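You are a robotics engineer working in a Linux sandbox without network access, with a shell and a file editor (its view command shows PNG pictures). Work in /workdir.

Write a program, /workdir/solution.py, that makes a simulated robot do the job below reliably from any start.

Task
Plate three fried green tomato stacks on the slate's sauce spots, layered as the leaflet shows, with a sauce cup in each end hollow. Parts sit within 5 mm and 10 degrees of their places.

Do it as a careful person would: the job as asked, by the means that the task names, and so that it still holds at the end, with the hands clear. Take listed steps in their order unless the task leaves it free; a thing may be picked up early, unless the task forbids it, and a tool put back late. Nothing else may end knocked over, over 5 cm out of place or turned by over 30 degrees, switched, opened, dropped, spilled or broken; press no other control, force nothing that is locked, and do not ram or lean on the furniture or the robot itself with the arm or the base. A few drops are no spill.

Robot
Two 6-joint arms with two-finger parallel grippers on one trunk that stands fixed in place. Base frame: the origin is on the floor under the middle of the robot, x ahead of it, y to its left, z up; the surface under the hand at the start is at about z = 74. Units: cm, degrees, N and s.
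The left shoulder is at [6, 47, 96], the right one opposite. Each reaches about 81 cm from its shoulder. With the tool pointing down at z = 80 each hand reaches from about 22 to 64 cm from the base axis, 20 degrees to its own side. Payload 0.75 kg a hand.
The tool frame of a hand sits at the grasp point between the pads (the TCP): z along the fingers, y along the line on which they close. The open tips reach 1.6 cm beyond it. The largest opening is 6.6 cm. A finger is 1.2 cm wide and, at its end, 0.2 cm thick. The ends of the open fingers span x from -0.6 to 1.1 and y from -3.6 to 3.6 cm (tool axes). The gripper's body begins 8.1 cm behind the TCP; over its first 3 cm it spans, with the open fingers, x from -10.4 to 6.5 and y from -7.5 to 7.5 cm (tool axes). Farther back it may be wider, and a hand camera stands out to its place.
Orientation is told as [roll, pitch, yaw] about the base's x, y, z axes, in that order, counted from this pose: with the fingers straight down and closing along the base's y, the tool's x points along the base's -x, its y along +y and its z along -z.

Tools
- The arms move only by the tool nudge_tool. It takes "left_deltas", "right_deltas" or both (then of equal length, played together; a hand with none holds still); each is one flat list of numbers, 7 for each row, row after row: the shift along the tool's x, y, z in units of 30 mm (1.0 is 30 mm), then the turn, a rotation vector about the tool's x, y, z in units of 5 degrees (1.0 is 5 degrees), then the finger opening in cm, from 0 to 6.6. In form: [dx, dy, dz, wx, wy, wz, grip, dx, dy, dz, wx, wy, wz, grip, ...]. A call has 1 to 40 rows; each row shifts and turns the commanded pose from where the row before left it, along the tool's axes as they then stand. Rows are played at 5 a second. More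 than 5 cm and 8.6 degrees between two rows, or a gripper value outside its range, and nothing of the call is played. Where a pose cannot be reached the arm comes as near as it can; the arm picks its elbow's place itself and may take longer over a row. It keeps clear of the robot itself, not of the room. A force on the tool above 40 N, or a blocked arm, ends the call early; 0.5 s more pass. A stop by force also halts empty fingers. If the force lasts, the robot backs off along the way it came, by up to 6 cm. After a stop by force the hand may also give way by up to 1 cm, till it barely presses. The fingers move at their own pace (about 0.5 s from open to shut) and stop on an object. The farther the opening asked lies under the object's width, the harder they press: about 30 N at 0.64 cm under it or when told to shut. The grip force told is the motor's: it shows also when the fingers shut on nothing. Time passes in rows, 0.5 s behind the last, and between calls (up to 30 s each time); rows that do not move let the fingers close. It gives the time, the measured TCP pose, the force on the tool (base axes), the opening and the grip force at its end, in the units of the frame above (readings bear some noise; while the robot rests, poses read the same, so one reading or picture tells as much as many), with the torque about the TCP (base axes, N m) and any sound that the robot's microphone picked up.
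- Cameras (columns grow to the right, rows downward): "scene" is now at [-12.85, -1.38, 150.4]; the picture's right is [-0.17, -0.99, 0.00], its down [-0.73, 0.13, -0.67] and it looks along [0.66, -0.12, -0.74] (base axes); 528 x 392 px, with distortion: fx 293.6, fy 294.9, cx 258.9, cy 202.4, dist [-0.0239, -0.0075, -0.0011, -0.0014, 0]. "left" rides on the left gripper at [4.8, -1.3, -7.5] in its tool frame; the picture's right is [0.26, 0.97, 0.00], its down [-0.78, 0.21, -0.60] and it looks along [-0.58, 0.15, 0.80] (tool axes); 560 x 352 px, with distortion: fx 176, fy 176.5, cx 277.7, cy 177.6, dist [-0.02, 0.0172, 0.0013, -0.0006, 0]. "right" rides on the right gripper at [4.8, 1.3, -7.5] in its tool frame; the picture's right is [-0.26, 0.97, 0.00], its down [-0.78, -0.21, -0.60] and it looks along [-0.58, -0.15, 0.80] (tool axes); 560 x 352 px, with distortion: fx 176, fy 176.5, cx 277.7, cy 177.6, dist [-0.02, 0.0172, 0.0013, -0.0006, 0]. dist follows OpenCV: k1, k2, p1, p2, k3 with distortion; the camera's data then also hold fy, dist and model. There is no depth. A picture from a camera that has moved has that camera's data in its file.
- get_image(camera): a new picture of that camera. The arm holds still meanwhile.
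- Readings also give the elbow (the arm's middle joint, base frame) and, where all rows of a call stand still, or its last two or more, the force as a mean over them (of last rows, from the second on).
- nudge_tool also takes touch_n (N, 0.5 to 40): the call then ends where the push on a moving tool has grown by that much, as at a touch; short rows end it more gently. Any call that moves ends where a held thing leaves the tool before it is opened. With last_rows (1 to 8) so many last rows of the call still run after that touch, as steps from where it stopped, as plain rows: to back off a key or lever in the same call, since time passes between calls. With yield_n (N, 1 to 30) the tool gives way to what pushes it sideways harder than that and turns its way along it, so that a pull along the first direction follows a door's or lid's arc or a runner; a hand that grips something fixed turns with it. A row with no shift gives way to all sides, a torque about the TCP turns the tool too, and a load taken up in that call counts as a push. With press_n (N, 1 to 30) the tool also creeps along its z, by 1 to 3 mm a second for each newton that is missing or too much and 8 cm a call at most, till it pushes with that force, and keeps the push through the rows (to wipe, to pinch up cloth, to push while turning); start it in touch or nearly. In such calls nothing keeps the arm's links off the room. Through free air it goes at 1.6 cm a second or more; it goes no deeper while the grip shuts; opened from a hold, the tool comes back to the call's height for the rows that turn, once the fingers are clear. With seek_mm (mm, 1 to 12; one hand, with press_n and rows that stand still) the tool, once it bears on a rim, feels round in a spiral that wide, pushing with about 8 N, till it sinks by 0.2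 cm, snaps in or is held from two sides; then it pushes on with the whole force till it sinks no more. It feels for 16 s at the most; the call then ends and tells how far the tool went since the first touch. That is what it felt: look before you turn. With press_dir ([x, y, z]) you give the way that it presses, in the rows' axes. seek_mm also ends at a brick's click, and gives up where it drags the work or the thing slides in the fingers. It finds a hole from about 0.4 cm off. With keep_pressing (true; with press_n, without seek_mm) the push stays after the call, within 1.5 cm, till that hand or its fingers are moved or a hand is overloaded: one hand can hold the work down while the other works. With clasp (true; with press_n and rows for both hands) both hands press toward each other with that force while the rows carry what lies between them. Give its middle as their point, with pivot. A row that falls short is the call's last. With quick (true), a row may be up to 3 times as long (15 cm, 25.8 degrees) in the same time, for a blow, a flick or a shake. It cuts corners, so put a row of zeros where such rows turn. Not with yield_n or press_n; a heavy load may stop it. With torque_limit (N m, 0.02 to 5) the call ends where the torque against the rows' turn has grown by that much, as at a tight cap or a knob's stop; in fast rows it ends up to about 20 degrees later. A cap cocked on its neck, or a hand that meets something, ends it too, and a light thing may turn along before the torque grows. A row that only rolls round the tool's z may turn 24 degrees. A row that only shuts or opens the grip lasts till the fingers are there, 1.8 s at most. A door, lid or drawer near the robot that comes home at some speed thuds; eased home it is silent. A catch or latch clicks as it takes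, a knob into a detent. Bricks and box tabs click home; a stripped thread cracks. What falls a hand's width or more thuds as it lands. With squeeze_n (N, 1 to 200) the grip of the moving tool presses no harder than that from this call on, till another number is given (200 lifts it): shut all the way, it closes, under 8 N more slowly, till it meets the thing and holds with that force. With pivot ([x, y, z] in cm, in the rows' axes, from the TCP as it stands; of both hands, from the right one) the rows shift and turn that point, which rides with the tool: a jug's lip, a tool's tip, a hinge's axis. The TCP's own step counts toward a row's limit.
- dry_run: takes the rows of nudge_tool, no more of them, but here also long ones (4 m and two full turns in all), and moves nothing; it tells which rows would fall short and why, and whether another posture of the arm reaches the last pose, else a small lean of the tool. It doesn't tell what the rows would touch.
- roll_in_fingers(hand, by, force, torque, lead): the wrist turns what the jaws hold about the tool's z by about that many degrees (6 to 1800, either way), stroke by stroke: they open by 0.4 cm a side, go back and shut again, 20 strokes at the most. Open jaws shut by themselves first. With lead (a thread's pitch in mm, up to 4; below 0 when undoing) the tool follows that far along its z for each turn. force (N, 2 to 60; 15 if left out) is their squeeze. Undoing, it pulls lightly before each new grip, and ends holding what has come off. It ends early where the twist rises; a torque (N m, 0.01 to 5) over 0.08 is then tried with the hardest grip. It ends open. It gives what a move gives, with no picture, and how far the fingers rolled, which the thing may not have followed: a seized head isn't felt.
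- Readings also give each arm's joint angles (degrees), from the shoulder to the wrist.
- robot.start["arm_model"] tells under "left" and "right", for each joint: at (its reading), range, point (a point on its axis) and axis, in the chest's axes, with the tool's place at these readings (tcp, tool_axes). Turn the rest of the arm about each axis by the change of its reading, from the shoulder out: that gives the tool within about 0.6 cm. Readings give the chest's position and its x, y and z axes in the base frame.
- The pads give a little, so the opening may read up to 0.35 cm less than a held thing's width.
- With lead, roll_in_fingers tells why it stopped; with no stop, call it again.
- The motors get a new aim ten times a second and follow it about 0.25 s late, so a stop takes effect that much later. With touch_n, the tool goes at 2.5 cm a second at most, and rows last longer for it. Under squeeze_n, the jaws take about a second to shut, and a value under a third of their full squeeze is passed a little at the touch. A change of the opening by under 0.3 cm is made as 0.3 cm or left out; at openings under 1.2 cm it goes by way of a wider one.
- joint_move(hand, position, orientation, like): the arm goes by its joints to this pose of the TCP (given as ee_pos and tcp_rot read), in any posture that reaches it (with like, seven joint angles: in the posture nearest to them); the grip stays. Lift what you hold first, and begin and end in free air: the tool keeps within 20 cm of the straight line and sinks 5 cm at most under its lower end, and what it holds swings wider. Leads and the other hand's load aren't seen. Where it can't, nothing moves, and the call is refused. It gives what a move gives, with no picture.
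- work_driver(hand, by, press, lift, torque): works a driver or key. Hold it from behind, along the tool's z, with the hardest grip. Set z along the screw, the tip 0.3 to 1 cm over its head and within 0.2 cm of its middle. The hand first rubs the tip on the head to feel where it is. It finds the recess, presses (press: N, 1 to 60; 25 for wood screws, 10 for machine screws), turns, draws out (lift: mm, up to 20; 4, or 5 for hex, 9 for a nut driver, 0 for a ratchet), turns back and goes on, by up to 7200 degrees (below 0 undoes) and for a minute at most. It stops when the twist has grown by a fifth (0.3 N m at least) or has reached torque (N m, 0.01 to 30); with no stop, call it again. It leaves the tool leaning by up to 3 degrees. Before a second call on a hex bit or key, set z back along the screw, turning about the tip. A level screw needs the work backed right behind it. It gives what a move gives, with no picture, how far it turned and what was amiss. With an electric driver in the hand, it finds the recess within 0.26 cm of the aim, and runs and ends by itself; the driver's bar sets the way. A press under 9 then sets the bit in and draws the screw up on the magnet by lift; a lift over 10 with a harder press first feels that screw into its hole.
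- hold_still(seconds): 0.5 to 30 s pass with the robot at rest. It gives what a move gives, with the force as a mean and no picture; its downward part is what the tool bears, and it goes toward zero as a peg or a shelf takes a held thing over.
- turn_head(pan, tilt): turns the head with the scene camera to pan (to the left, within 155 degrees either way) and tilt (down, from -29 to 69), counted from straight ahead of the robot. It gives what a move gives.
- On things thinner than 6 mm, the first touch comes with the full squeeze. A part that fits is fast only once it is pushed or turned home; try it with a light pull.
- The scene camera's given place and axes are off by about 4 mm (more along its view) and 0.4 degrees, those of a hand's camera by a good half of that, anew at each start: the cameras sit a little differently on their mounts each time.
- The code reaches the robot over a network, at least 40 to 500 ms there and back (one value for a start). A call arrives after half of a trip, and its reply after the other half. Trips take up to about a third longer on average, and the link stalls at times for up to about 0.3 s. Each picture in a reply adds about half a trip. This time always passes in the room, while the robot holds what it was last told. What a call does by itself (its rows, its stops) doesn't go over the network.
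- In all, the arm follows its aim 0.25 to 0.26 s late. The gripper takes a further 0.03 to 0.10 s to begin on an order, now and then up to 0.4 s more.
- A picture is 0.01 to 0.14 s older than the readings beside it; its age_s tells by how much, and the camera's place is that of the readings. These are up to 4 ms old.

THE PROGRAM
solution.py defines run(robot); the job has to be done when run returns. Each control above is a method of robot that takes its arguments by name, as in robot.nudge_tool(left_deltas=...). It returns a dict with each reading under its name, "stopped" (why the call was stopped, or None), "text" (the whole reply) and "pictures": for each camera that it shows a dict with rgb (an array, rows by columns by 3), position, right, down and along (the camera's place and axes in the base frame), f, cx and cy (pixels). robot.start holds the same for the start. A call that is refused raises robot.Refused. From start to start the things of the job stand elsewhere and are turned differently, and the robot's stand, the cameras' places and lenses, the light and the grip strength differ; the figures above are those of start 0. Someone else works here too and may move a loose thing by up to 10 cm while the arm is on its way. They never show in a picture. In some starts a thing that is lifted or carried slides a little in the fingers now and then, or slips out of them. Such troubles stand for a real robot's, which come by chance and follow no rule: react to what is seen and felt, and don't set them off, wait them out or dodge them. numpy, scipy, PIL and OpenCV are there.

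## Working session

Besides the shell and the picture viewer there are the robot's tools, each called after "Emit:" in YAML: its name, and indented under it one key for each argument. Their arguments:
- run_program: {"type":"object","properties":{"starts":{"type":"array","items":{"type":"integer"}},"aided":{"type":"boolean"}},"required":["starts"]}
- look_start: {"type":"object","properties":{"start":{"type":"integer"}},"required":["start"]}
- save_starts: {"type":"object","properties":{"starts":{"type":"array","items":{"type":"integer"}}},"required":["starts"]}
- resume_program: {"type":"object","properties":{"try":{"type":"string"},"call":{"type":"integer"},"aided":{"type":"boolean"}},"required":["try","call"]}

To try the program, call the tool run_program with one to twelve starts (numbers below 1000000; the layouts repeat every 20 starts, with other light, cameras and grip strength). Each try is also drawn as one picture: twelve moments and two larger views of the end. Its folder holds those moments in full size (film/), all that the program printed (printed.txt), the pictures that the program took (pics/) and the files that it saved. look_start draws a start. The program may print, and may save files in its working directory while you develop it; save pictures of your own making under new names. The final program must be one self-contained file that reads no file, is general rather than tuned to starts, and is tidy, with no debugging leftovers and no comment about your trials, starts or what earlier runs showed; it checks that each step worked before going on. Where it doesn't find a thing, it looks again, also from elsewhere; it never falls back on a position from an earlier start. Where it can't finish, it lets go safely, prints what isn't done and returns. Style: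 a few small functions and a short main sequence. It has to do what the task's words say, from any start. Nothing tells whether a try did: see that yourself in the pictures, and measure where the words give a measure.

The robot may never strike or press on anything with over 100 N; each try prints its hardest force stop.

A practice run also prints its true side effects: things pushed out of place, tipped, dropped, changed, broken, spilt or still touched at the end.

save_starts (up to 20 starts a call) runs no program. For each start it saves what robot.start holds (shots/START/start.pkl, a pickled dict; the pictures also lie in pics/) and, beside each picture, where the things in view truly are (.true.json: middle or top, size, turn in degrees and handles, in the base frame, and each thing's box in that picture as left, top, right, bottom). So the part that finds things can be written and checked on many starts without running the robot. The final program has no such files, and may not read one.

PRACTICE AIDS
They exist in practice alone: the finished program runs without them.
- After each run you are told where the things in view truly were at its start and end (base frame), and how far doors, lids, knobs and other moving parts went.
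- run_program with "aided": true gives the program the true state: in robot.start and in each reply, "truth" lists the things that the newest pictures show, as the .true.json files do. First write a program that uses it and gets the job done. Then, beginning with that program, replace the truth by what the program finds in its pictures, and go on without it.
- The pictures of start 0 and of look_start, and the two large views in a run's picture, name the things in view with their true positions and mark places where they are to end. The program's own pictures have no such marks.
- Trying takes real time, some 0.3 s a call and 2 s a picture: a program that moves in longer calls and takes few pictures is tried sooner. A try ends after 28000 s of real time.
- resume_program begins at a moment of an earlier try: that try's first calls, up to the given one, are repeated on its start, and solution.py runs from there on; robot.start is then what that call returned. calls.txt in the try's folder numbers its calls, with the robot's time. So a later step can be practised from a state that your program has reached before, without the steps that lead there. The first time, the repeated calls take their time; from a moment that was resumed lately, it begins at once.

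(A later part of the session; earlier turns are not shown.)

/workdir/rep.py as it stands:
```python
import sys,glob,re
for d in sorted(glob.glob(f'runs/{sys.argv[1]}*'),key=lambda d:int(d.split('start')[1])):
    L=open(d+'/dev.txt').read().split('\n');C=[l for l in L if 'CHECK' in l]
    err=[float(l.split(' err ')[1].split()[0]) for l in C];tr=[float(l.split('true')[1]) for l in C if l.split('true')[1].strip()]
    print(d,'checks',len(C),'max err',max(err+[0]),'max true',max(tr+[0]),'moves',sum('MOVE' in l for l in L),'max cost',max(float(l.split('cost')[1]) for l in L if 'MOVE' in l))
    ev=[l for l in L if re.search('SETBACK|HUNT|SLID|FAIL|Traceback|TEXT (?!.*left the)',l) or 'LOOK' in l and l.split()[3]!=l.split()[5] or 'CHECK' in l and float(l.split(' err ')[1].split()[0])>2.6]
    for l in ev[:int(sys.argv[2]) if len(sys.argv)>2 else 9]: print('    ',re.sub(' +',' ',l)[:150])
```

```bash
cd /workdir; cat src/c_table.py src/d_arm.py
```

```text
# ---------------------------------------------------------------- the map of the table

CELL = 0.4
PART_LEVEL = TABLE + 1.1
GRID = np.stack(np.meshgrid(np.arange(20, 76, CELL), np.arange(-78, 76, CELL), [0.0], indexing="ij"), -1)[:, :, 0]
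Part = namedtuple("Part", "kind pose")


def cell_of(point):
    index = np.round((point[..., :2] - GRID[0, 0, :2]) / CELL).astype(int)
    return tuple(np.moveaxis(np.clip(index, 0, np.array(GRID.shape[:2]) - 1), -1, 0))


def from_above(view, image, z):
    return sample(image, view.project(GRID + z * UP))


def tint(rgb):
    red, green, blue = np.moveaxis(np.log(rgb + 1), -1, 0)
    return np.stack([red - green, blue - green, green], -1)


def wood_colour(rgb):
    """The colour of the table's wood, which most of these pixels show."""
    rgb = rgb[(rgb[..., 0] > rgb[..., 1]) & (rgb[..., 1] > 1.1 * rgb[..., 2])]
    wood = np.median(rgb, 0)
    for _ in range(3):
        wood = np.median(rgb[norm((tint(rgb) - tint(wood)) * [1, 1, 0.4]) < 0.15], 0)
    return wood


def colour_gaps(rgb, wood):
    """For each colour of TINTS, how far each pixel is from it, allowing for sheen and overexposure."""
    colours = {name: wood * np.exp(level + np.array([red, 0, blue])) for name, (red, blue, level) in TINTS.items()}
    seen, gaps = tint(rgb), {}
    for name, sheen in [*product(TINTS, [0]), *product(GLOSSY, (-0.15, 0.2))]:
        colour = colours[name] + sheen * (colours["white"] - colours[name])
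        glare = max(colour.max() - 240, 0) / 380
        expected = tint(np.minimum(colour + glare * np.maximum(255 - colour, 0), 250))
        width = np.array([0.07, 0.09, 0.22]) * (2.2 if name == "red" else 1)
        gaps[name] = np.minimum(np.log1p((((seen - expected) / width) ** 2).sum(-1) / 8), gaps.get(name, np.inf))
    return gaps


def colour_shares(rgb, wood, leeway):
    """For each colour of TINTS, how well each pixel matches it, compared with its best match (0 to 1)."""
    gaps = colour_gaps(rgb, wood)
    best = np.min(list(gaps.values()), 0).clip(max=leeway)
    return {name: np.float32(np.exp(5.5 * (best - gap))) for name, gap in gaps.items()}


def ring_scores(lab, radii):
    """For each radius, how clearly a round outline surrounds each cell of the map."""
    slope = np.stack(np.gradient(cv2.GaussianBlur(lab, (0, 0), 0.5), axis=(0, 1)), -1)
    scores = dict.fromkeys(radii, 0)
    for x, y, _ in circle(24)[:12]:
        across, along = (norm(slope[..., 0] * a + slope[..., 1] * b) for a, b in ((x, y), (-y, x)))
        edge = np.float32((across - along) / (across + 1)).clip(-0.3)
        for radius, side in product(radii, (1, -1)):
            shift = np.c_[np.eye(2), side * radius / CELL * np.array([y, x])]
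            scores[radius] += cv2.warpAffine(edge, shift, edge.shape[::-1]) / 24
    return scores


def slate_gap(points):
    """How far points in the slate's frame lie beyond its outline."""
    return (abs(points[..., :2]) - SLATE_HALF).max(-1)


def slate_scores(dark, yaw):
    """For each cell, how much darker the map is within a slate that lies there than round it."""
    gap = slate_gap(CELL * (np.moveaxis(np.indices((125, 125, 1)), 0, -1)[:, :, 0] - [62, 62, 0]) @ about(2, yaw))
    inside, around = gap < -0.3, (gap > 0.4) & (gap < 1.4)
    kernel = np.float32(inside / inside.sum() - around / around.sum())
    return cv2.filter2D(dark, -1, kernel, borderType=cv2.BORDER_REPLICATE)


def filled(corners):
    return cv2.fillConvexPoly(np.zeros(GRID.shape[:2], np.uint8), np.int32(np.round(corners)), 1) > 0


def distance_from(points):
    """For each cell of the map, how far the nearest of these points is."""
    elsewhere = np.ones(GRID.shape[:2], bool)
    elsewhere[cell_of(np.array(points))] = False
    return CELL * ndimage.distance_transform_edt(elsewhere)


def big_patches(mask, area):
    labels, count = ndimage.label(mask)
    return [labels == k for k in range(1, count + 1) if (labels == k).sum() * CELL ** 2 > area]


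class Table:
    """What lies where: the slate and its piles, the loose parts, and the height of all the rest."""

    def __init__(self, robot):
        self.robot = robot
        self.slate = None
        self.piles = [[] for _ in PLACES]
        self.floor = self.relief = np.full(GRID.shape[:2], TABLE)
        self.bare = self.inset = np.zeros(GRID.shape[:2], bool)
        self.loose = []
        self.last_seen = {}
        self.lost = None
        self.relays, self.failed_grips, self.empty_spots = [], [], []

    def tops(self):
        return PLACES[:, 2] + [sum(kind.height for kind in pile) for pile in self.piles]

    def seat(self, place):
        """Where the next part's base belongs at a place of the slate."""
        return self.slate.apply(np.r_[PLACES[place, :2], self.tops()[place]])

    def steps_left(self):
        """For each step of the leaflet, the places and kinds that are still to be done."""
        return [[(place, kind) for place, kind in step.items()
                 if len(self.piles[place]) <= sum(place in earlier for earlier in RECIPE[:layer])]
                for layer, step in enumerate(RECIPE)]

    def missing(self):
        return sum(self.steps_left(), [])

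    def look(self):
        picture = self.robot.get_image(camera="scene")["pictures"]["scene"]
        view = View(picture, camera_pose(picture))
        top = from_above(view, view.rgb, TABLE)
        wood = wood_colour(top[15:100, 50:-50])
        shares = colour_shares(view.rgb, wood, 1.7)
        self.find_slate(view, shares)
        self.map_floors(view, shares)
        self.map_surroundings(tint(top) - tint(wood))
        self.find_parts(view, wood)

    def find_slate(self, view, shares):
        dark = from_above(view, shares["slate"], TABLE + 1)
        scores = np.array([slate_scores(dark, yaw) for yaw in range(0, 180, 4)])
        green = cv2.blur(from_above(view, shares["herb"], TABLE + 2), (5, 5))
        herbs_near = ndimage.maximum_filter(green, round(42 / CELL))
        step, row, column = np.unravel_index(np.argmax(scores + 0.3 * herbs_near), scores.shape)
        ways = [upright(GRID[row, column] + TABLE * UP, 4 * step + half_turn) for half_turn in (0, 180)]
        bed = HERBS + lattice((4, 1, 0), 0.5)
        slate = max(ways, key=lambda way: sample(shares["herb"], view.project(way.apply(bed))).mean())
        spread = (1, 1, 1e-3, 1e-3, 1e-3, 3)
        slate, support = fit(view, slate_shape(self.tops()), slate, ORIGIN, spread, (5, 4, 3, 2, 2))
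        if scores.max() < 0.3 or support < 0.4:
            raise Setback("the slate is not in sight")
        if self.slate is None or norm(slate.apply(PLACES) - self.slate.apply(PLACES)).max() > 0.6:
            self.slate = slate

    def map_floors(self, view, shares):
        """The height of the table, the trays and the slate, without and with the trays' rims."""
        self.floor, rims = np.full(GRID.shape[:2], TABLE), np.zeros(GRID.shape[:2], bool)
        for colour in ("blue", "teal"):
            mask = from_above(view, shares[colour], TABLE + 1) > 0.7
            for patch in big_patches(ndimage.binary_closing(mask), 100):
                tray = filled(cv2.boxPoints(cv2.minAreaRect(np.float32(np.argwhere(patch)[:, ::-1]))))
                self.floor[tray] = TABLE + TRAY_FLOOR
                rims |= tray & ~ndimage.binary_erosion(tray, iterations=2)
                for kind in {kind for _, kind in self.missing() if (kind in (FRIED, *CUPS)) == (colour == "blue")}:
                    self.last_seen.setdefault(kind, GRID[tray])
        self.floor[slate_gap(self.slate.inverse().apply(GRID)) < 0] = TABLE + SLATE_TOP
        self.relief = np.where(rims, TABLE + TRAY_RIM, self.floor)

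    def map_surroundings(self, tints):
        """Mark the bare wood and the table's front edge; give heights to the leaning leaflet and other things."""
        self.bare = (tints[..., 0] - tints[..., 1] > -0.36) & (tints[..., 2] > -0.6) & (self.floor == TABLE)
        other = ~self.bare & ~ndimage.binary_dilation(self.floor > TABLE, iterations=3)
        behind = (GRID[..., 0] > self.slate.p[0] + 16) & (abs(GRID[..., 1] - self.slate.p[1]) < 15)
        for patch in big_patches(ndimage.binary_opening(other, iterations=3), 60):
            if (patch & behind).any():
                patch = filled(cv2.convexHull(np.int32(np.argwhere(patch)[:, ::-1])))
                self.relief[patch] = TABLE + 3 * CELL * np.cumsum(patch, 0)[patch]
            else:
                self.relief[patch] = TABLE + 1.5
            self.bare &= ~patch
        self.inset = CELL * np.cumsum(self.bare | (self.floor > TABLE), 0)
        self.relief[self.inset == 0] = TABLE

    def part_scores(self, view, wood, kinds):
        """For each kind, how well its outline and its colour fit at each cell of the map."""
        for place, top in zip(PLACES, self.tops()):
            if top > place[2]:
                ring = self.slate.apply(place + 2.2 * circle(16))
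                view.cover(np.vstack([ring, ring + (top - place[2]) * UP]))
        free = (from_above(view, view.clear, PART_LEVEL) > 0.5) & (self.relief < TABLE + 2)
        free &= (distance_from(self.slate.apply(PLACES)) > 2.5) & (self.inset > 0)
        free &= np.any([norm((GRID - shoulder)[..., :2]) < 68 for shoulder in SHOULDERS.values()], 0)
        rings = ring_scores(from_above(view, view.lab, PART_LEVEL), {kind.radius for kind in kinds})
        top = from_above(view, view.rgb, PART_LEVEL)
        gaps = colour_gaps(cv2.blur(top, (3, 3)), wood)
        darkest = ndimage.minimum_filter(top[..., :2].sum(-1), 9) / wood[:2].sum()
        gaps["pickle"] += 3 * np.maximum(darkest - 0.6, 0)  # In bright light only its dark skin tells it from yellow.
        scores = {kind: free * (rings[kind.radius] - 0.2 * gaps[kind.colour]) for kind in kinds}
        for kind, pose in self.empty_spots:
            if kind in kinds:
                scores[kind][norm((GRID - pose.p)[..., :2]) < 4] -= 0.3
        return scores

    def find_parts(self, view, wood):
        """Match the parts still to be placed with the round things in view, rather near where they last were."""
        wanted, self.loose = [kind for _, kind in self.missing()], []
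        scores = self.part_scores(view, wood, set(wanted))
        best = np.max(list(scores.values()), 0)
        peaks = (best > 0.25) & (best == ndimage.maximum_filter(best, 11))
        fits = np.array([ndimage.maximum_filter(scores[kind], 5)[peaks] for kind in wanted])
        remote = np.array([distance_from(self.last_seen.get(kind, [self.slate.p]))[peaks] for kind in wanted])
        for row, column in zip(*linear_sum_assignment((fits > 0.25) * (0.3 + fits - 0.01 * remote.clip(max=25)), True)):
            if fits[row, column] > 0.25:
                kind, floor, point = wanted[row], self.floor[peaks][column], GRID[peaks][column] + PART_LEVEL * UP
                sight = point - view.camera.p
                base = point + (floor + 0.75 * kind.height - PART_LEVEL) * sight / sight[2] - 0.75 * kind.height * UP
                shift = search(view, part_shape(kind), upright(base), lattice((0.8, 0.8, 0), 0.1), 0.8)[0][1]
                self.loose.append(Part(kind, upright(base + shift)))
        for kind in set(wanted):
            found = [part.pose.p for part in self.loose if part.kind is kind]
            if len(found) == wanted.count(kind):
                self.last_seen[kind] = found

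    def heights(self, without=()):
        """The height of everything on the table but some of the loose parts."""
        heights = self.relief.copy()
        columns = [(part.pose.p, part.kind.radius, part.kind.height) for part in self.loose
                   if not any(part is other for other in without)]
        columns += [(self.seat(place) - layer * UP, kind.radius, 0) for place, pile in enumerate(self.piles)
                    for kind, layer in zip(pile[::-1], np.cumsum([0] + [kind.height for kind in pile[::-1]]))]
        for base, radius, height in columns:
            under = norm((GRID - base)[..., :2]) < radius
            heights[under] = np.maximum(heights[under], base[2] + height)
        return heights


# ---------------------------------------------------------------- the arms

UPPER_ARM, FOREARM, HAND = 30.594, 30.0, 19.97
REACH, BODY_FRONT = 57.5, 19.5
HAND_BULGES = np.array([[5.5, 0, -12.3], [5.5, 0, -6], [1, 0, 0], *product([1.2], (-7.5, 7.5), (-4, -12))])
FINGERS_DOWN = np.diag([-1.0, 1.0, -1.0])
FLANGE = np.array([[0, 0, 1.0], [0, 1, 0], [-1, 0, 0]])
WIDEST = 6.6
STROKE = 0.317  # Under a squeeze limit the fingers close in such strokes, at times one or two too many.
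ERROR_SPREAD = np.array([1, 1, 1, 2, 2, 2, 0.5, 0.5, 0.2])


def blend(start, end, share):
    return Pose(start.p + share * (end.p - start.p), turn(share * turn_vector(end.R @ start.R.T)) @ start.R)


def between(start, end, step, degrees=7.5):
    """Even steps from one pose to another, the first left out."""
    gap = mismatch(end, start, ORIGIN)
    count = int(max(norm(gap[:3]) / step, np.degrees(norm(gap[3:])) / degrees)) + 1
    return [blend(start, end, share) for share in np.arange(1, count + 1) / count]


class Arm:
    """One arm, steered joint by joint so that the joints' friction can be allowed for.

    The readings are off by errors of the joints' zeros and by a shift, which the hand camera finds.
    """

    def __init__(self, robot, name):
        self.robot, self.name, self.shoulder = robot, name, SHOULDERS[name]
        self.errors, self.doubt = np.zeros(9), np.diag(ERROR_SPREAD ** 2)
        self.friction = np.array([[0.17, 0.88, 0.4, 0.25, 0.4, 0.35], [-0.13, -0.35, -0.3, -0.25, -0.4, -0.35]])
        self.grip, self.load, self.command, self.mount, self.wood = WIDEST, None, None, None, None
        reading = self.note(robot.start)
        self.told_mount = reading.inverse() @ camera_pose(robot.start["pictures"][name])

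    def note(self, reply):
        R = Rotation.from_euler("xyz", reply[self.name + "_tcp_rot"], degrees=True).as_matrix()
        reading = Pose(np.array(reply[self.name + "_ee_pos"], float), R @ FINGERS_DOWN)
        self.angles = self.joints(reading)[0]
        self.opening, self.posture = reply[self.name + "_width"], reply[self.name + "_joint angles"]
        return reading

    def tool(self, angles):
        """The pose that is read at these joint angles."""
        upper = about(2, angles[0]) @ about(1, angles[1])
        fore = upper @ about(1, angles[2])
        hand = fore @ Rotation.from_euler("XYX", angles[3:], degrees=True).as_matrix()
        return Pose(self.shoulder + UPPER_ARM * upper[:, 0] + FOREARM * fore[:, 0] + HAND * hand[:, 0], hand @ FLANGE)

    def joints(self, reading):
        """The joint angles at which a pose is read, and the wrist's distance from the shoulder."""
        wrist = reading.p - HAND * reading.R[:, 2] - self.shoulder
        span = norm(wrist)
        bend = np.arccos(np.clip((span ** 2 - UPPER_ARM ** 2 - FOREARM ** 2) / (2 * UPPER_ARM * FOREARM), -1, 1))
        waist = np.arctan2(wrist[1], wrist[0])
        lift = -np.arcsin(wrist[2] / span) - np.arctan2(FOREARM * np.sin(bend), UPPER_ARM + FOREARM * np.cos(bend))
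        M = Rotation.from_euler("ZY", [waist, lift + bend]).as_matrix().T @ reading.R @ FLANGE.T
        return np.degrees([waist, lift, bend, np.arctan2(M[1, 0], -M[2, 0]), np.arccos(np.clip(M[0, 0], -1, 1)),
                           np.arctan2(M[0, 1], M[0, 2])]), span

    @property
    def pose(self):
        """The hand's true pose."""
        return self.tool(self.angles + self.errors[:6]).shifted(self.errors[6:])

    def solve(self, pose):
        return self.joints(pose.shifted(-self.errors[6:]))[0] - self.errors[:6]

    def jacobian(self, point):
        """How a point of the tool shifts and the tool turns with a degree of each joint."""
        angles = self.angles + self.errors[:6]
        return 10 * np.array([mismatch(self.tool(angles + 0.1 * e), self.tool(angles), point) for e in np.eye(6)]).T

    def correct(self, pose):
        """Bring the errors into line with a sighted pose of the hand (a Kalman step)."""
        self.doubt += np.diag(0.15 * ERROR_SPREAD) ** 2
        J = np.c_[self.jacobian(ORIGIN), np.eye(6, 3)]
        gain = self.doubt @ J.T @ np.linalg.inv(J @ self.doubt @ J.T + np.diag([1e-5] * 3 + [1e-6] * 3))
        self.doubt -= gain @ J @ self.doubt
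        for _ in range(2):
            self.errors += gain @ mismatch(pose, self.pose, ORIGIN)

    def strain(self, pose):
        """A cost for a pose: it grows toward full stretch, the robot's body and a straight or rolled wrist."""
        angles, span = self.joints(pose)
        room = min(REACH - span, pose.apply(HAND_BULGES)[:, 0].min() - BODY_FRONT)
        awkward = (angles[3] / 70) ** 2 + (angles[5] / 130) ** 4 + (max(35 - angles[4], 0) / 12) ** 2
        return awkward + max(1 - room, 0) ** 2 if room > -1.5 else np.inf

    def lag(self, angles):
        """Degrees by which each joint rests beyond its command, after turning back and after turning forward."""
        upper, fore = np.cos(np.radians([angles[1], angles[1] + angles[2]]))
        return self.friction + np.outer([1, 0.35], [0, 1.8 * upper + 0.75 * fore, 0.5 * fore, 0, 0, 0])

    def jump(self, pose):
        """Go to a pose by the joints, after which the commanded pose is known again."""
        target = self.solve(pose)
        command = target - np.choose(target > self.angles, self.lag(target))
        aim, self.command = self.tool(command), None
        angles = Rotation.from_matrix(aim.R @ FINGERS_DOWN).as_euler("xyz", degrees=True)
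        self.note(self.robot.joint_move(hand=self.name, position=aim.p.tolist(), orientation=angles.tolist(),
                                        like=list(self.posture)))
        self.command = command

    def play(self, commands, **options):
        """Run through these joint commands."""
        rows, at = [], self.tool(self.command)
        for command in commands:
            for pose in between(at, self.tool(command), 4.8, 8.4):
                step, at = at.inverse() @ pose, pose
                rows.append([*step.p / 3, *np.degrees(turn_vector(step.R)) / 5, self.grip])
        self.command = None
        for first in range(0, len(rows), 40):
            options[self.name + "_deltas"] = np.ravel(rows[first:first + 40]).tolist()
            reply = self.robot.nudge_tool(**options)
            self.note(reply)
            if reply["stopped"] or "out of reach" in reply["text"]:
                raise Setback(f"the {self.name} arm was stopped: {reply['stopped'] or 'out of reach'}")
        self.command = commands[-1]

    def drive(self, targets):
        """Take the joints through these angles, each command leading by the joint's lag.

        The last command lies midway between the lags, where friction holds the joints still.
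        """
        angles, commands = self.angles, [self.command]
        way, run_up = np.zeros(6, int), np.zeros(6)
        for target in targets:
            moving = abs(target - angles) > 0.05
            forward = np.where(moving, target > angles, way).astype(int)
            run_up = run_up * (forward == way) + moving * abs(target - angles)
            commands.append(np.where(moving, target - np.choose(forward, self.lag(target)), commands[-1]))
            way, angles = forward, np.where(moving, target, angles)
        self.play(commands[1:] + 3 * commands[-1:] + [angles - self.lag(angles).mean(0)])
        self.friction[way, range(6)] += 0.2 * (run_up > 0.5) * np.clip(self.angles - angles, -0.6, 0.6)

    def follow(self, poses):
        self.drive([self.solve(pose) for pose in poses])

    def go(self, pose, step=1.2):
        self.follow(between(self.pose, pose, step))

    def trim(self, goal, point, across, below, above, attempts=4):
        """Bring a point of the tool to where the goal pose has it, with the few joints that do it best."""
        weights = np.array([1, 1, 1, 3, 3, 1])
        for _ in range(attempts):
            miss = weights * mismatch(goal, self.pose, point)
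            if norm(miss[:2]) < across and -above < miss[2] < below:
                break
            J, options = weights[:, None] * self.jacobian(point), []
            for used in map(np.array, list(product((0, 1), repeat=6))[1:]):
                turns = np.linalg.lstsq(J * used, miss, rcond=None)[0] * used
                scatter = used * np.where(turns < 0, [0.2, 0.4, 0.25, 0.2, 0.2, 0.2], 0.2)
                options.append((norm(J @ turns - miss) ** 2 + norm(J[:3].T) ** 2 @ scatter ** 2, turns))
            self.drive([self.angles + min(options, key=itemgetter(0))[1]])

    def set_grip(self, opening, **options):
        self.grip = float(min(opening, WIDEST))
        self.play(2 * [self.command], **options)

    def look(self):
        """A picture from the hand camera, placed by the hand's true pose, with the fingers masked."""
        picture = self.robot.get_image(camera=self.name)["pictures"][self.name]
        self.angles = self.joints(camera_pose(picture) @ self.told_mount.inverse())[0]
        if self.mount is None:
            mount, support = fit_mount(picture, self.told_mount, self.opening)
            if support < 0.7:
                raise Setback(f"the {self.name} camera does not show its fingers clearly")
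            self.mount = mount
        view = View(picture, self.pose @ self.mount)
        view.wood = self.wood
        for corners in both_fingers(np.vstack([FINGER_CORNERS, [[3, 9, -6], [-9, 9, -7]]]), self.opening):
            view.cover(self.pose.apply(corners))
        return view
```

```bash
cd /workdir; cat src/e_plan.py src/z_dev.py; cat ov.py rec.py; ls runs/041_start123; head -20 runs/041_start123/calls.txt
```

```text
# ---------------------------------------------------------------- choosing grips and ways

LEANS = (0, 8, 14, 20, 25, 30, -10, -20)
YAWS = range(-85, 86, 5)
CLASH = 35  # From this cost on, the hand would run into something.
Move = namedtuple("Move", "cost arm part hold grip seat place")


def nominal_hold(kind, lean):
    """A gripped part's pose in the frame of the hand. The fingers lean along the part's x."""
    R = (about(1, -lean) @ FINGERS_DOWN).T
    up, point = R[:, 2], np.array([0.4, 0, 1.6 - 0.8 * kind.tips])
    return Pose(point - (kind.tips + max((point - FINGER_CORNERS[:2]) @ up)) * up, R)


def open_for(kind):
    return min(2 * kind.radius + 1.4, WIDEST)


def hand_points(opening):
    """Points on the fingers and on the gripper's body, and the gap that each should keep."""
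    finger = np.array([(x, out, 1.6 - back) for back in (0, 0.8, 2, 3.5, 5)
                       for x in (0.9 + 0.19 * back, -0.37 * back) for out in (0, 0.2 + 0.43 * back)])
    body, camera = product((-10.4, -5, 1, 6.5), (-7.5, -3, 3, 7.5), [-8.1]), product([6.3], (-2.8, 0, 2.8), [-6])
    points = np.vstack([*both_fingers(finger, opening), *body, *camera])
    return points, np.where(points[:, 2] > -5, 0.35, 0.7)


class Site:
    """A spot where a part is taken or set down, with the obstacles round it."""

    def __init__(self, table, part):
        self.part, self.heights, self.failed = part, table.heights([part]), table.failed_grips
        near = norm((GRID - part.pose.p)[..., :2]) < 18
        levels = part.pose.p[2] + part.kind.tips + 0.1 + np.arange(0, 15, 0.5)
        self.obstacles = cKDTree(np.vstack([GRID[near & (self.heights > z)] + z * UP for z in levels] + [ORIGIN]))

    def best_pose(self, arm, hold):
        """The cost of the best yaw for a hand with this hold, and the part's pose with that yaw."""
        points, gaps = hand_points(open_for(self.part.kind))
        options = [(np.inf, None)]
        for pose in (self.part.pose @ upright(ORIGIN, yaw) for yaw in YAWS):
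            hand = pose @ hold.inverse()
            cost, placed = arm.strain(hand), hand.apply(points)
            if cost < np.inf:
                crowding = np.exp(-self.obstacles.query(placed, distance_upper_bound=4)[0] / gaps)
                cost += 15 * crowding.max() + 2 * crowding.sum()
                cost += 15 * max((self.heights[cell_of(placed)] - placed[:, 2]).max(), 0)
            if cost < CLASH:
                tried = sum(norm(pose.p - grip.p) < 2 and pose.R[:, 1] @ grip.R[:, 1] > 0.95 for grip in self.failed)
                options.append((cost + 3 * tried, pose))
        return min(options, key=itemgetter(0))


def best_move(arm, sources, target, place):
    """The best way for one arm to take a part from one of the sources to the target."""
    moves = [Move(np.inf, arm, None, None, None, None, place)]
    for lean in LEANS:
        hold = nominal_hold(target.part.kind, lean)
        cost, seat = target.best_pose(arm, hold)
        for source in sources if cost < np.inf else ():
            more, grip = source.best_pose(arm, hold)
            moves.append(Move(cost + more + (lean / 20) ** 2, arm, source.part, hold, grip, seat, place))
    return min(moves, key=itemgetter(0))


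def free_spots(table, part, arms):
    """A few spots of bare table with room for a part, best within reach of these arms first."""
    kind = part.kind
    room = CELL * ndimage.distance_transform_edt(table.bare & (table.heights() == TABLE)) - kind.radius
    span = np.max([norm((GRID - arm.shoulder)[..., :2]) for arm in arms], 0)
    cost = np.maximum(span - 52, 0) / 5 + np.maximum(40 - span, 0) + np.maximum(BODY_FRONT + 9 - GRID[..., 0], 0) ** 2
    cost += 8 * np.exp(-room / 0.8) + 8 * np.exp((kind.radius - table.inset) / 1.5) + 99 * (room < 0.8)
    cost += distance_from([part.pose.p]) / 25
    for _ in range(3):
        cell = np.unravel_index(cost.argmin(), cost.shape)
        if cost[cell] < 99:
            yield Site(table, Part(kind, upright(GRID[cell] + TABLE * UP)))
        cost[norm(GRID - GRID[cell]) < 4] += 99


def plan(table, arms, parts, place):
    """The next move of one of these parts toward a place: straight there, or to where an arm takes it anew."""
    kind, sources = parts[0].kind, [Site(table, part) for part in parts]
    target = Site(table, Part(kind, upright(table.seat(place))))
    best = min((best_move(arm, sources, target, place) for arm in arms), key=itemgetter(0))
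    handed_over = any(norm(part.pose.p - spot) < 2 for part in parts for spot in table.relays)
    if best.cost > (1000 if handed_over else 8):
        for helpers in ([arms[0]], [arms[1]], arms):
            for spot, (giver, taker) in product(free_spots(table, parts[0], helpers), zip(helpers, helpers[::-1])):
                onward = best_move(taker, [spot], target, place)
                if onward.cost + 3 < best.cost:
                    first = best_move(giver, sources, spot, None)
                    best = min(best, first._replace(cost=first.cost + onward.cost + 3), key=itemgetter(0))
    if best.part is None:
        raise Setback(f"the {kind.name} or its place is out of reach")
    return best


def drop_risks(table):
    """For each cell, how hard it would be to get back a part that fell there."""
    bumps = ndimage.maximum_filter(table.heights() - table.floor, 15).clip(max=3)
    span = np.min([norm((GRID - shoulder)[..., :2]) for shoulder in SHOULDERS.values()], 0)
    return bumps ** 2 / 9 + 2 * (table.inset < 4) + np.maximum(span - REACH - 1, 0) / 3


def route(arm, table, end, margin):
    """Poses that lead the hand to the end, low but clear of everything, and a load over safe ground."""
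    heights, risks = ndimage.maximum_filter(table.heights(), 7), drop_risks(table) * bool(arm.load)
    start, step, points, options = arm.pose, 2.0 if arm.load else 3.5, hand_points(arm.opening)[0], []
    if arm.load:
        points = np.vstack([points, arm.load.pose.apply(part_corners(arm.load.kind)[:24:2])])
    for share, bow in [(0.5, 0), *product((0.2, 0.5, 0.85), (-12, -8, -4, 4, 8))]:
        via = blend(start, end, share).shifted([bow, 0, 0])
        poses = [start, *between(start, via, step), *between(via, end, step)]
        hands, path = np.array([pose.apply(points) for pose in poses]), np.array([pose.p for pose in poses])
        length = np.r_[0, np.cumsum(norm(np.diff(path[:, :2], axis=0)))]
        lack = (heights[cell_of(hands)] + margin - hands[..., 2]).max(1)
        rise = np.maximum((lack - 0.7 * abs(length - length[:, None])).max(1), 0)
        poses = [pose.shifted(up * UP) for pose, up in zip(poses, rise)]
        strain = max(min(arm.strain(pose), 50) for pose in poses)
        options.append((length[-1] / 6 + abs(bow) / 16 + rise.mean() + strain + risks[cell_of(path)].sum(), poses))
    poses = min(options, key=itemgetter(0))[1]
    return poses[1:] + between(poses[-1], end, 1.5)




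# ================= development logging =================
import pickle as _pk, traceback as _tb, time as _time, os as _os
np.set_printoptions(precision=2, suppress=True, linewidth=220)
_L = open('dev.txt', 'w'); _REC = []; _S = dict(n=0, t=0, truth=None, view=None, pic=0)
def _log(*a): print(f"[{_S['n']} {_S['t']:.0f}]", *a, file=_L, flush=True)
_FAKE = 0; _RNG = np.random.default_rng()
class _Robot:
    def __init__(s, r): s._r = r; s.start = r.start; s.Refused = r.Refused
    def fake(s, f, kw):
        key = [k for k in kw if 'deltas' in k][0]; rows = np.reshape(kw[key], (-1, 7)).copy(); w = _S.get(key, 0)
        if not (len(rows) > 10 and rows[0, 6] == 0 and w > 1 and _RNG.random() < _FAKE):
            r = f(**kw); _S[key] = r[key[:-6] + 'width']; return r
        k = _RNG.integers(2, len(rows) - 2); rows = rows[:k + 2]; rows[k:, 6] = min(w + 0.9, 6.6)
        f(**{key: rows.ravel().tolist()}); r = f(**{key: [0.0] * 21}); _S['n'] += 1; _S[key] = 0
        _log('TEXT FAKE DROP at', r[key[:-6] + 'ee_pos'], 'w', r[key[:-6] + 'width'])
        return dict(r, stopped='fake')
    def __getattr__(s, k):
        f = getattr(s._r, k)
        def g(**kw):
            _S['n'] += 1
            r = s.fake(f, kw) if k == 'nudge_tool' else f(**kw); _S['t'] = r.get('time_s', _S['t'])
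            if r.get('truth'): _S['truth'] = r['truth']
            if k == 'get_image':
                _S['pic'] += 1
                for p in r['pictures'].values(): p['_n'] = _S['n']
                _REC.append(dict(what='pic', n=_S['n'], k=_S['pic']))
            if r.get('stopped') or 'short' in r['text'] or 'sound' in r['text'] or 'thud' in r['text']: _log('TEXT', k, r.get('stopped'), {k: v for k, v in r.items() if 'sound' in k or 'reach' in k or 'heard' in k})
            return r
        return g
def _meta(v): return dict(pic={k: x for k, x in v.picture.items() if k != 'rgb'}, cam=tuple(v.camera), clear=np.packbits(v.clear > .5), shape=v.clear.shape, wood=v.wood)
_fit = fit
def fit(view, shape, guess, pivot, spread, reaches, start=(0, 0, 0, 0, 0, 0)):
    pose, sup = _fit(view, shape, guess, pivot, spread, reaches, start)
    _S['sup'] = sup
    X, T, w = shape(pose.inverse().apply(view.camera.p)); X = pose.apply(X)
    d = dict(what='draw', n=view.picture.get('_n'), uv=view.project(X[w > 0]).astype(np.float32), sup=sup)
    if _S.get('fits') is None: _REC.append(d)
    else: _S['fits'].append((pose, sup, d))
    return pose, sup
def _tilt(R): return np.degrees(R[:2, 2])
def _true(kind, p):
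    T = [t for t in _S['truth'] or [] if kind.name.split()[0] in t['name']]
    if not T: return ''
    t = min(T, key=lambda t: norm(t['centre'][:2] - p[:2])); return f"true {t['centre'][:2]} z{t['foot_top_z'][0]} tilt{t['tilt']}"
_sp = sight_part
def sight_part(view, kind, guess, spread, *a, **k):
    rec = dict(what='part', view=_meta(view), kind=kind.name, pose=tuple(guess), spread=spread, a=a, k={x: np.float32(y) for x, y in k.items()}, truth=_S['truth']); _REC.append(rec); _S['fits'] = []
    try: r = _sp(view, kind, guess, spread, *a, **k)
    except Setback: _log('   part FAIL', kind.name, guess.p, 'sup', np.array([f[1] for f in _S['fits']]), _true(kind, guess.p)); _REC.extend(f[2] for f in _S['fits'][-1:]); raise
    finally: fits, _S['fits'] = _S['fits'], None
    rec['out'] = tuple(r); _, _S['sup'], d = [f for f in fits if f[0] is r][0]; _REC.append(d)
    _log('   part', kind.name[:6], r.p, 'd_mm', np.round((r.p - guess.p) * 10, 1), 'tilt', np.round(_tilt(r.R), 1), 'sup', round(_S['sup'], 2), _true(kind, r.p))
    return r
_ss = sight_slate
def sight_slate(arm, table, view, *a, **k):
    rec = dict(what='slate', view=_meta(view), slate=tuple(table.slate), tops=table.tops(), hand=tuple(arm.pose), a=a, k=k, q=arm.angles); _REC.append(rec)
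    o = arm.pose
    try: r = _ss(arm, table, view, *a, **k)
    finally: rec['out'] = tuple(arm.pose); _log('   slate d_mm', np.round(mismatch(arm.pose, o, ORIGIN) * [10, 10, 10, 57, 57, 57], 1), 'errors', np.round(arm.errors, 1), 'sup', round(_S['sup'], 2))
    return r
_sl = sight_load
def sight_load(arm, view):
    r = _S['hold'] = _sl(arm, view); d = arm.load.pose.inverse() @ r; _log('   load', 'SLID' * int(norm(d.p) > .35 or tilt_of(d) > 6), np.round(d.p * 10, 1), 'axis', np.round(np.degrees(d.R[:2, 2]), 1), 'w', arm.opening); return r
_trim = Arm.trim
def _t(self, goal, point, *a):
    n = _S['n']; e0 = (self.pose.apply(point) - goal.apply(point)) * 10; _trim(self, goal, point, *a)
    if _S['n'] > n: _log('   trim', np.round(e0, 1), '->', np.round((self.pose.apply(point) - goal.apply(point)) * 10, 1), 'calls', _S['n'] - n)
Arm.trim = _t
_drive = Arm.drive
def _d(self, targets):
    q0, c0, f0 = self.angles, self.command.copy(), self.friction.copy(); _drive(self, targets)
    _REC.append(dict(what='drive', arm=self.name, n=_S['n'], q0=q0, c0=c0, f0=f0, targets=np.array(targets), q=self.angles, c=self.command.copy(), load=bool(self.load)))
Arm.drive = _d
_sg = Arm.set_grip
def _g(self, opening, **k):
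    p = self.pose.p; _sg(self, opening, **k); _log('   grip', round(opening, 1), '->', self.opening, 'moved', np.round((self.pose.p - p) * 10, 1))
Arm.set_grip = _g
_lg = let_go
def let_go(arm):
    _S['before'] = arm.pose @ _S['hold']; _S['w'] = arm.opening; _S['R'] = arm.pose.R; return _lg(arm)
_co = carry_out
def _ang(R): return round(np.degrees(np.arctan2(R[1, 0], R[0, 0])))
def carry_out(move, table):
    _log('MOVE', move.part.kind.name, move.arm.name, move.part.pose.p, '->', move.place, move.seat.p, 'lean', round(np.degrees(np.arcsin(norm(move.hold.R[:2, 2])))), 'yaws', _ang(move.grip.R), _ang(move.seat.R), 'cost', round(move.cost, 1))
    return _co(move, table)
_ck = check
def check(arm, table, kind, pose, place):
    r = _ck(arm, table, kind, pose, place); e = table.slate.inverse().apply(r.p)[:2] - PLACES[place, :2]; tr = ''
    T = [t for t in _S['truth'] or [] if kind.name.split()[0] in t['name']]; sl = [t for t in _S['truth'] or [] if 'slate' in t['name']]
    if T and sl:
        t = min(T, key=lambda t: norm(np.r_[t['centre'][:2], t['foot_top_z'][0]] - r.p)); tr = ((np.array(t['centre']) - sl[0]['centre']) @ about(2, sl[0]['yaw']) - PLACES[place])[:2] * 10
    seat = table.seat(place); y = _S['R'][:, 1] * [1, 1, 0]; B = np.array([np.cross(y, UP), y, UP]) * 10; f = lambda v: np.round(B @ v, 1)
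    _log('CHECK', kind.name[:6], place, arm.name[0], 'lean', round(np.degrees(np.arcsin(norm(_S['R'][:2, 2])))), 'w', _S['w'], 'held', f(_S['before'].p - seat), 'end', f(r.p - seat), 'err', round(norm(e) * 10, 1), 'true', round(norm(tr), 1) if len(tr) else ''); return r
_hunt = hunt
def hunt(arms, table, kind, point):
    r = _hunt(arms, table, kind, point); _log('HUNT', kind.name, point, '->', *[(p.pose.p, round(tilt_of(p.pose))) for p in r]); return r
_look = Table.look
def _lk(self):
    _look(self); _log('LOOK', len(self.loose), 'of', len(self.missing()), 'slate', self.slate.p)
    _REC.append(dict(what='look', n=_S['n'], loose=[(p.kind.name, p.pose.p) for p in self.loose], slate=tuple(self.slate), piles=[[k.name for k in p] for p in self.piles], truth=_S['truth']))
Table.look = _lk
_si = Setback.__init__
def _sinit(self, *a): _si(self, *a); _log('SETBACK', *a)
Setback.__init__ = _sinit
_run = run
def run(robot):
    try: _run(_Robot(robot))
    except Exception: _log(_tb.format_exc()); print(_tb.format_exc()[-600:])
    finally: _pk.dump(_REC, open('rec.pkl', 'wb'))
# overlay sheet: python3 ov.py run "[call numbers]" cols scale [crop]
import pickle,sys,cv2,glob,numpy as np
run=glob.glob(f'runs/{sys.argv[1]}*')[0];ns=eval(sys.argv[2]);cols=int(sys.argv[3]);s=float(sys.argv[4]);crop=eval(sys.argv[5]) if len(sys.argv)>5 else (0,352,0,560)
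R=pickle.load(open(run+'/rec.pkl','rb')) if glob.glob(run+'/rec.pkl') else [];ims=[]
for n in ns:
    k=[r['k'] for r in R if r['what']=='pic' and r['n']==n]
    if not k:continue
    f=[x for x in sorted(glob.glob(f'{run}/pics/*.png'),key=lambda x:int(x.split('/')[-1].split('_')[0])) if '/000_' not in x][k[0]-1:]
    im=cv2.resize(cv2.imread(f[0]),None,fx=s,fy=s,interpolation=cv2.INTER_CUBIC)
    for k,r in enumerate([r for r in R if r['what']=='draw' and r['n']==n]):
        for u in r['uv']:
            if abs(u).max()<2000:cv2.circle(im,tuple(np.int32(((u+.5)*s-.5)*16)),12,[(0,255,0),(255,255,0),(255,0,255)][k%3],-1,cv2.LINE_AA,4)
    im=im[int(crop[0]*s):int(crop[1]*s),int(crop[2]*s):int(crop[3]*s)].copy();cv2.putText(im,str(n),(5,20),0,.7,(0,255,255),2);ims.append(im)
while len(ims)%cols:ims.append(ims[0]*0)
cv2.imwrite('v/z.png',np.vstack([np.hstack(ims[k:k+cols]) for k in range(0,len(ims),cols)]))
from lib import *
import glob
KINDS={k.name:k for k in (FRIED,MOZZARELLA,HAM,TOMATO,PIMENTO,PICKLE,CHERRY,PINK_CUP,WHITE_CUP)}
class Run:
    def __init__(s,d):
        s.d=d;s.R=pickle.load(open(d+'/rec.pkl','rb'))
        F=[x for x in sorted(glob.glob(f'{d}/pics/*.png'),key=lambda x:int(x.split('/')[-1].split('_')[0])) if '/000_' not in x]
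        s.files={r['n']:F[r['k']-1] for r in s.R if r['what']=='pic' and r['k']<=len(F)}
        for a,b in []:
            if a['what']=='part' and 'out' in b: a['out']=b['out']
        s.log=open(d+'/dev.txt').read().split('\n')
    def view(s,m):
        pic=dict(m['pic']);pic['rgb']=cv2.imread(s.files[pic['_n']])[:,:,::-1]
        v=View(pic,Pose(*m['cam']));v.clear=np.float32(np.unpackbits(m['clear'])[:np.prod(m['shape'])].reshape(m['shape']));v.wood=m.get('wood');return v
    def arm(s,n): return s.files[n].split('_')[-1][:-4]
def runs(p): return [Run(d) for d in sorted(glob.glob(f'/workdir/runs/{p}*')) if glob.glob(d+'/rec.pkl')]
calls.txt
dev.txt
film
film.png
pics
printed.txt
rec.pkl
solution.py
1 1.1 s turn_head
2 3.0 s joint_move
3 5.3 s joint_move
4 5.4 s get_image
5 10.3 s nudge_tool
6 10.4 s get_image
7 14.8 s nudge_tool
8 15.6 s joint_move
9 20.9 s nudge_tool
10 21.0 s get_image
11 23.6 s nudge_tool
12 28.9 s nudge_tool
13 29.6 s joint_move
14 29.7 s get_image
15 35.7 s nudge_tool
16 35.8 s get_image
17 38.0 s nudge_tool
18 43.2 s nudge_tool
19 44.1 s joint_move
20 44.1 s get_image
```

```bash
cd /workdir; sed -i 's/max(float(l.split(.cost.)\[1\]) for l in L if .MOVE. in l))/max([float(l.split("cost")[1]) for l in L if "MOVE" in l]+[0]))/' rep.py; python3 ov.py 041_start123 "[4,6,10,16]" 2 1.5
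```

```text
Traceback (most recent call last):
  File "/workdir/ov.py", line 15, in <module>
    cv2.imwrite('v/z.png',np.vstack([np.hstack(ims[k:k+cols]) for k in range(0,len(ims),cols)]))
                          ~~~~~~~~~^^^^^^^^^^^^^^^^^^^^^^^^^^^^^^^^^^^^^^^^^^^^^^^^^^^^^^^^^^^^
ValueError: all the input array dimensions except for the concatenation axis must match exactly, but along dimension 1, the array at index 0 has size 1632 and the array at index 1 has size 1680
```

View /workdir/v/z.png

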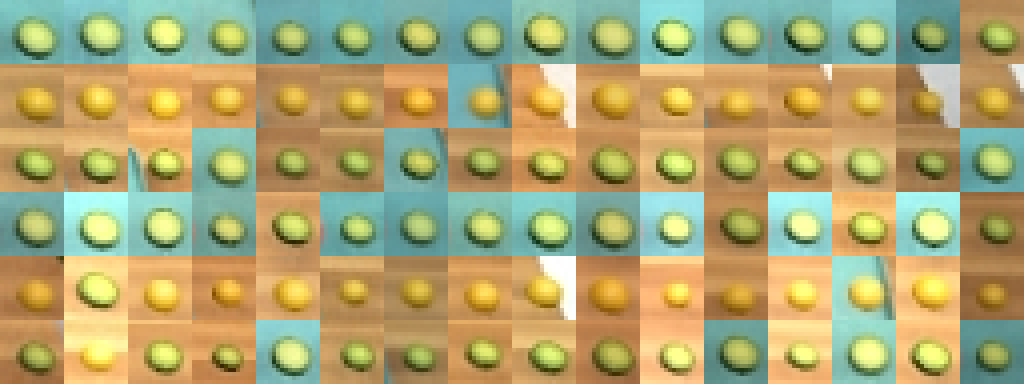

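```bash
cd /workdir; python3 ov.py 041_start123 "[6,10,16,22]" 2 1.5
```

```text
(no output)
```

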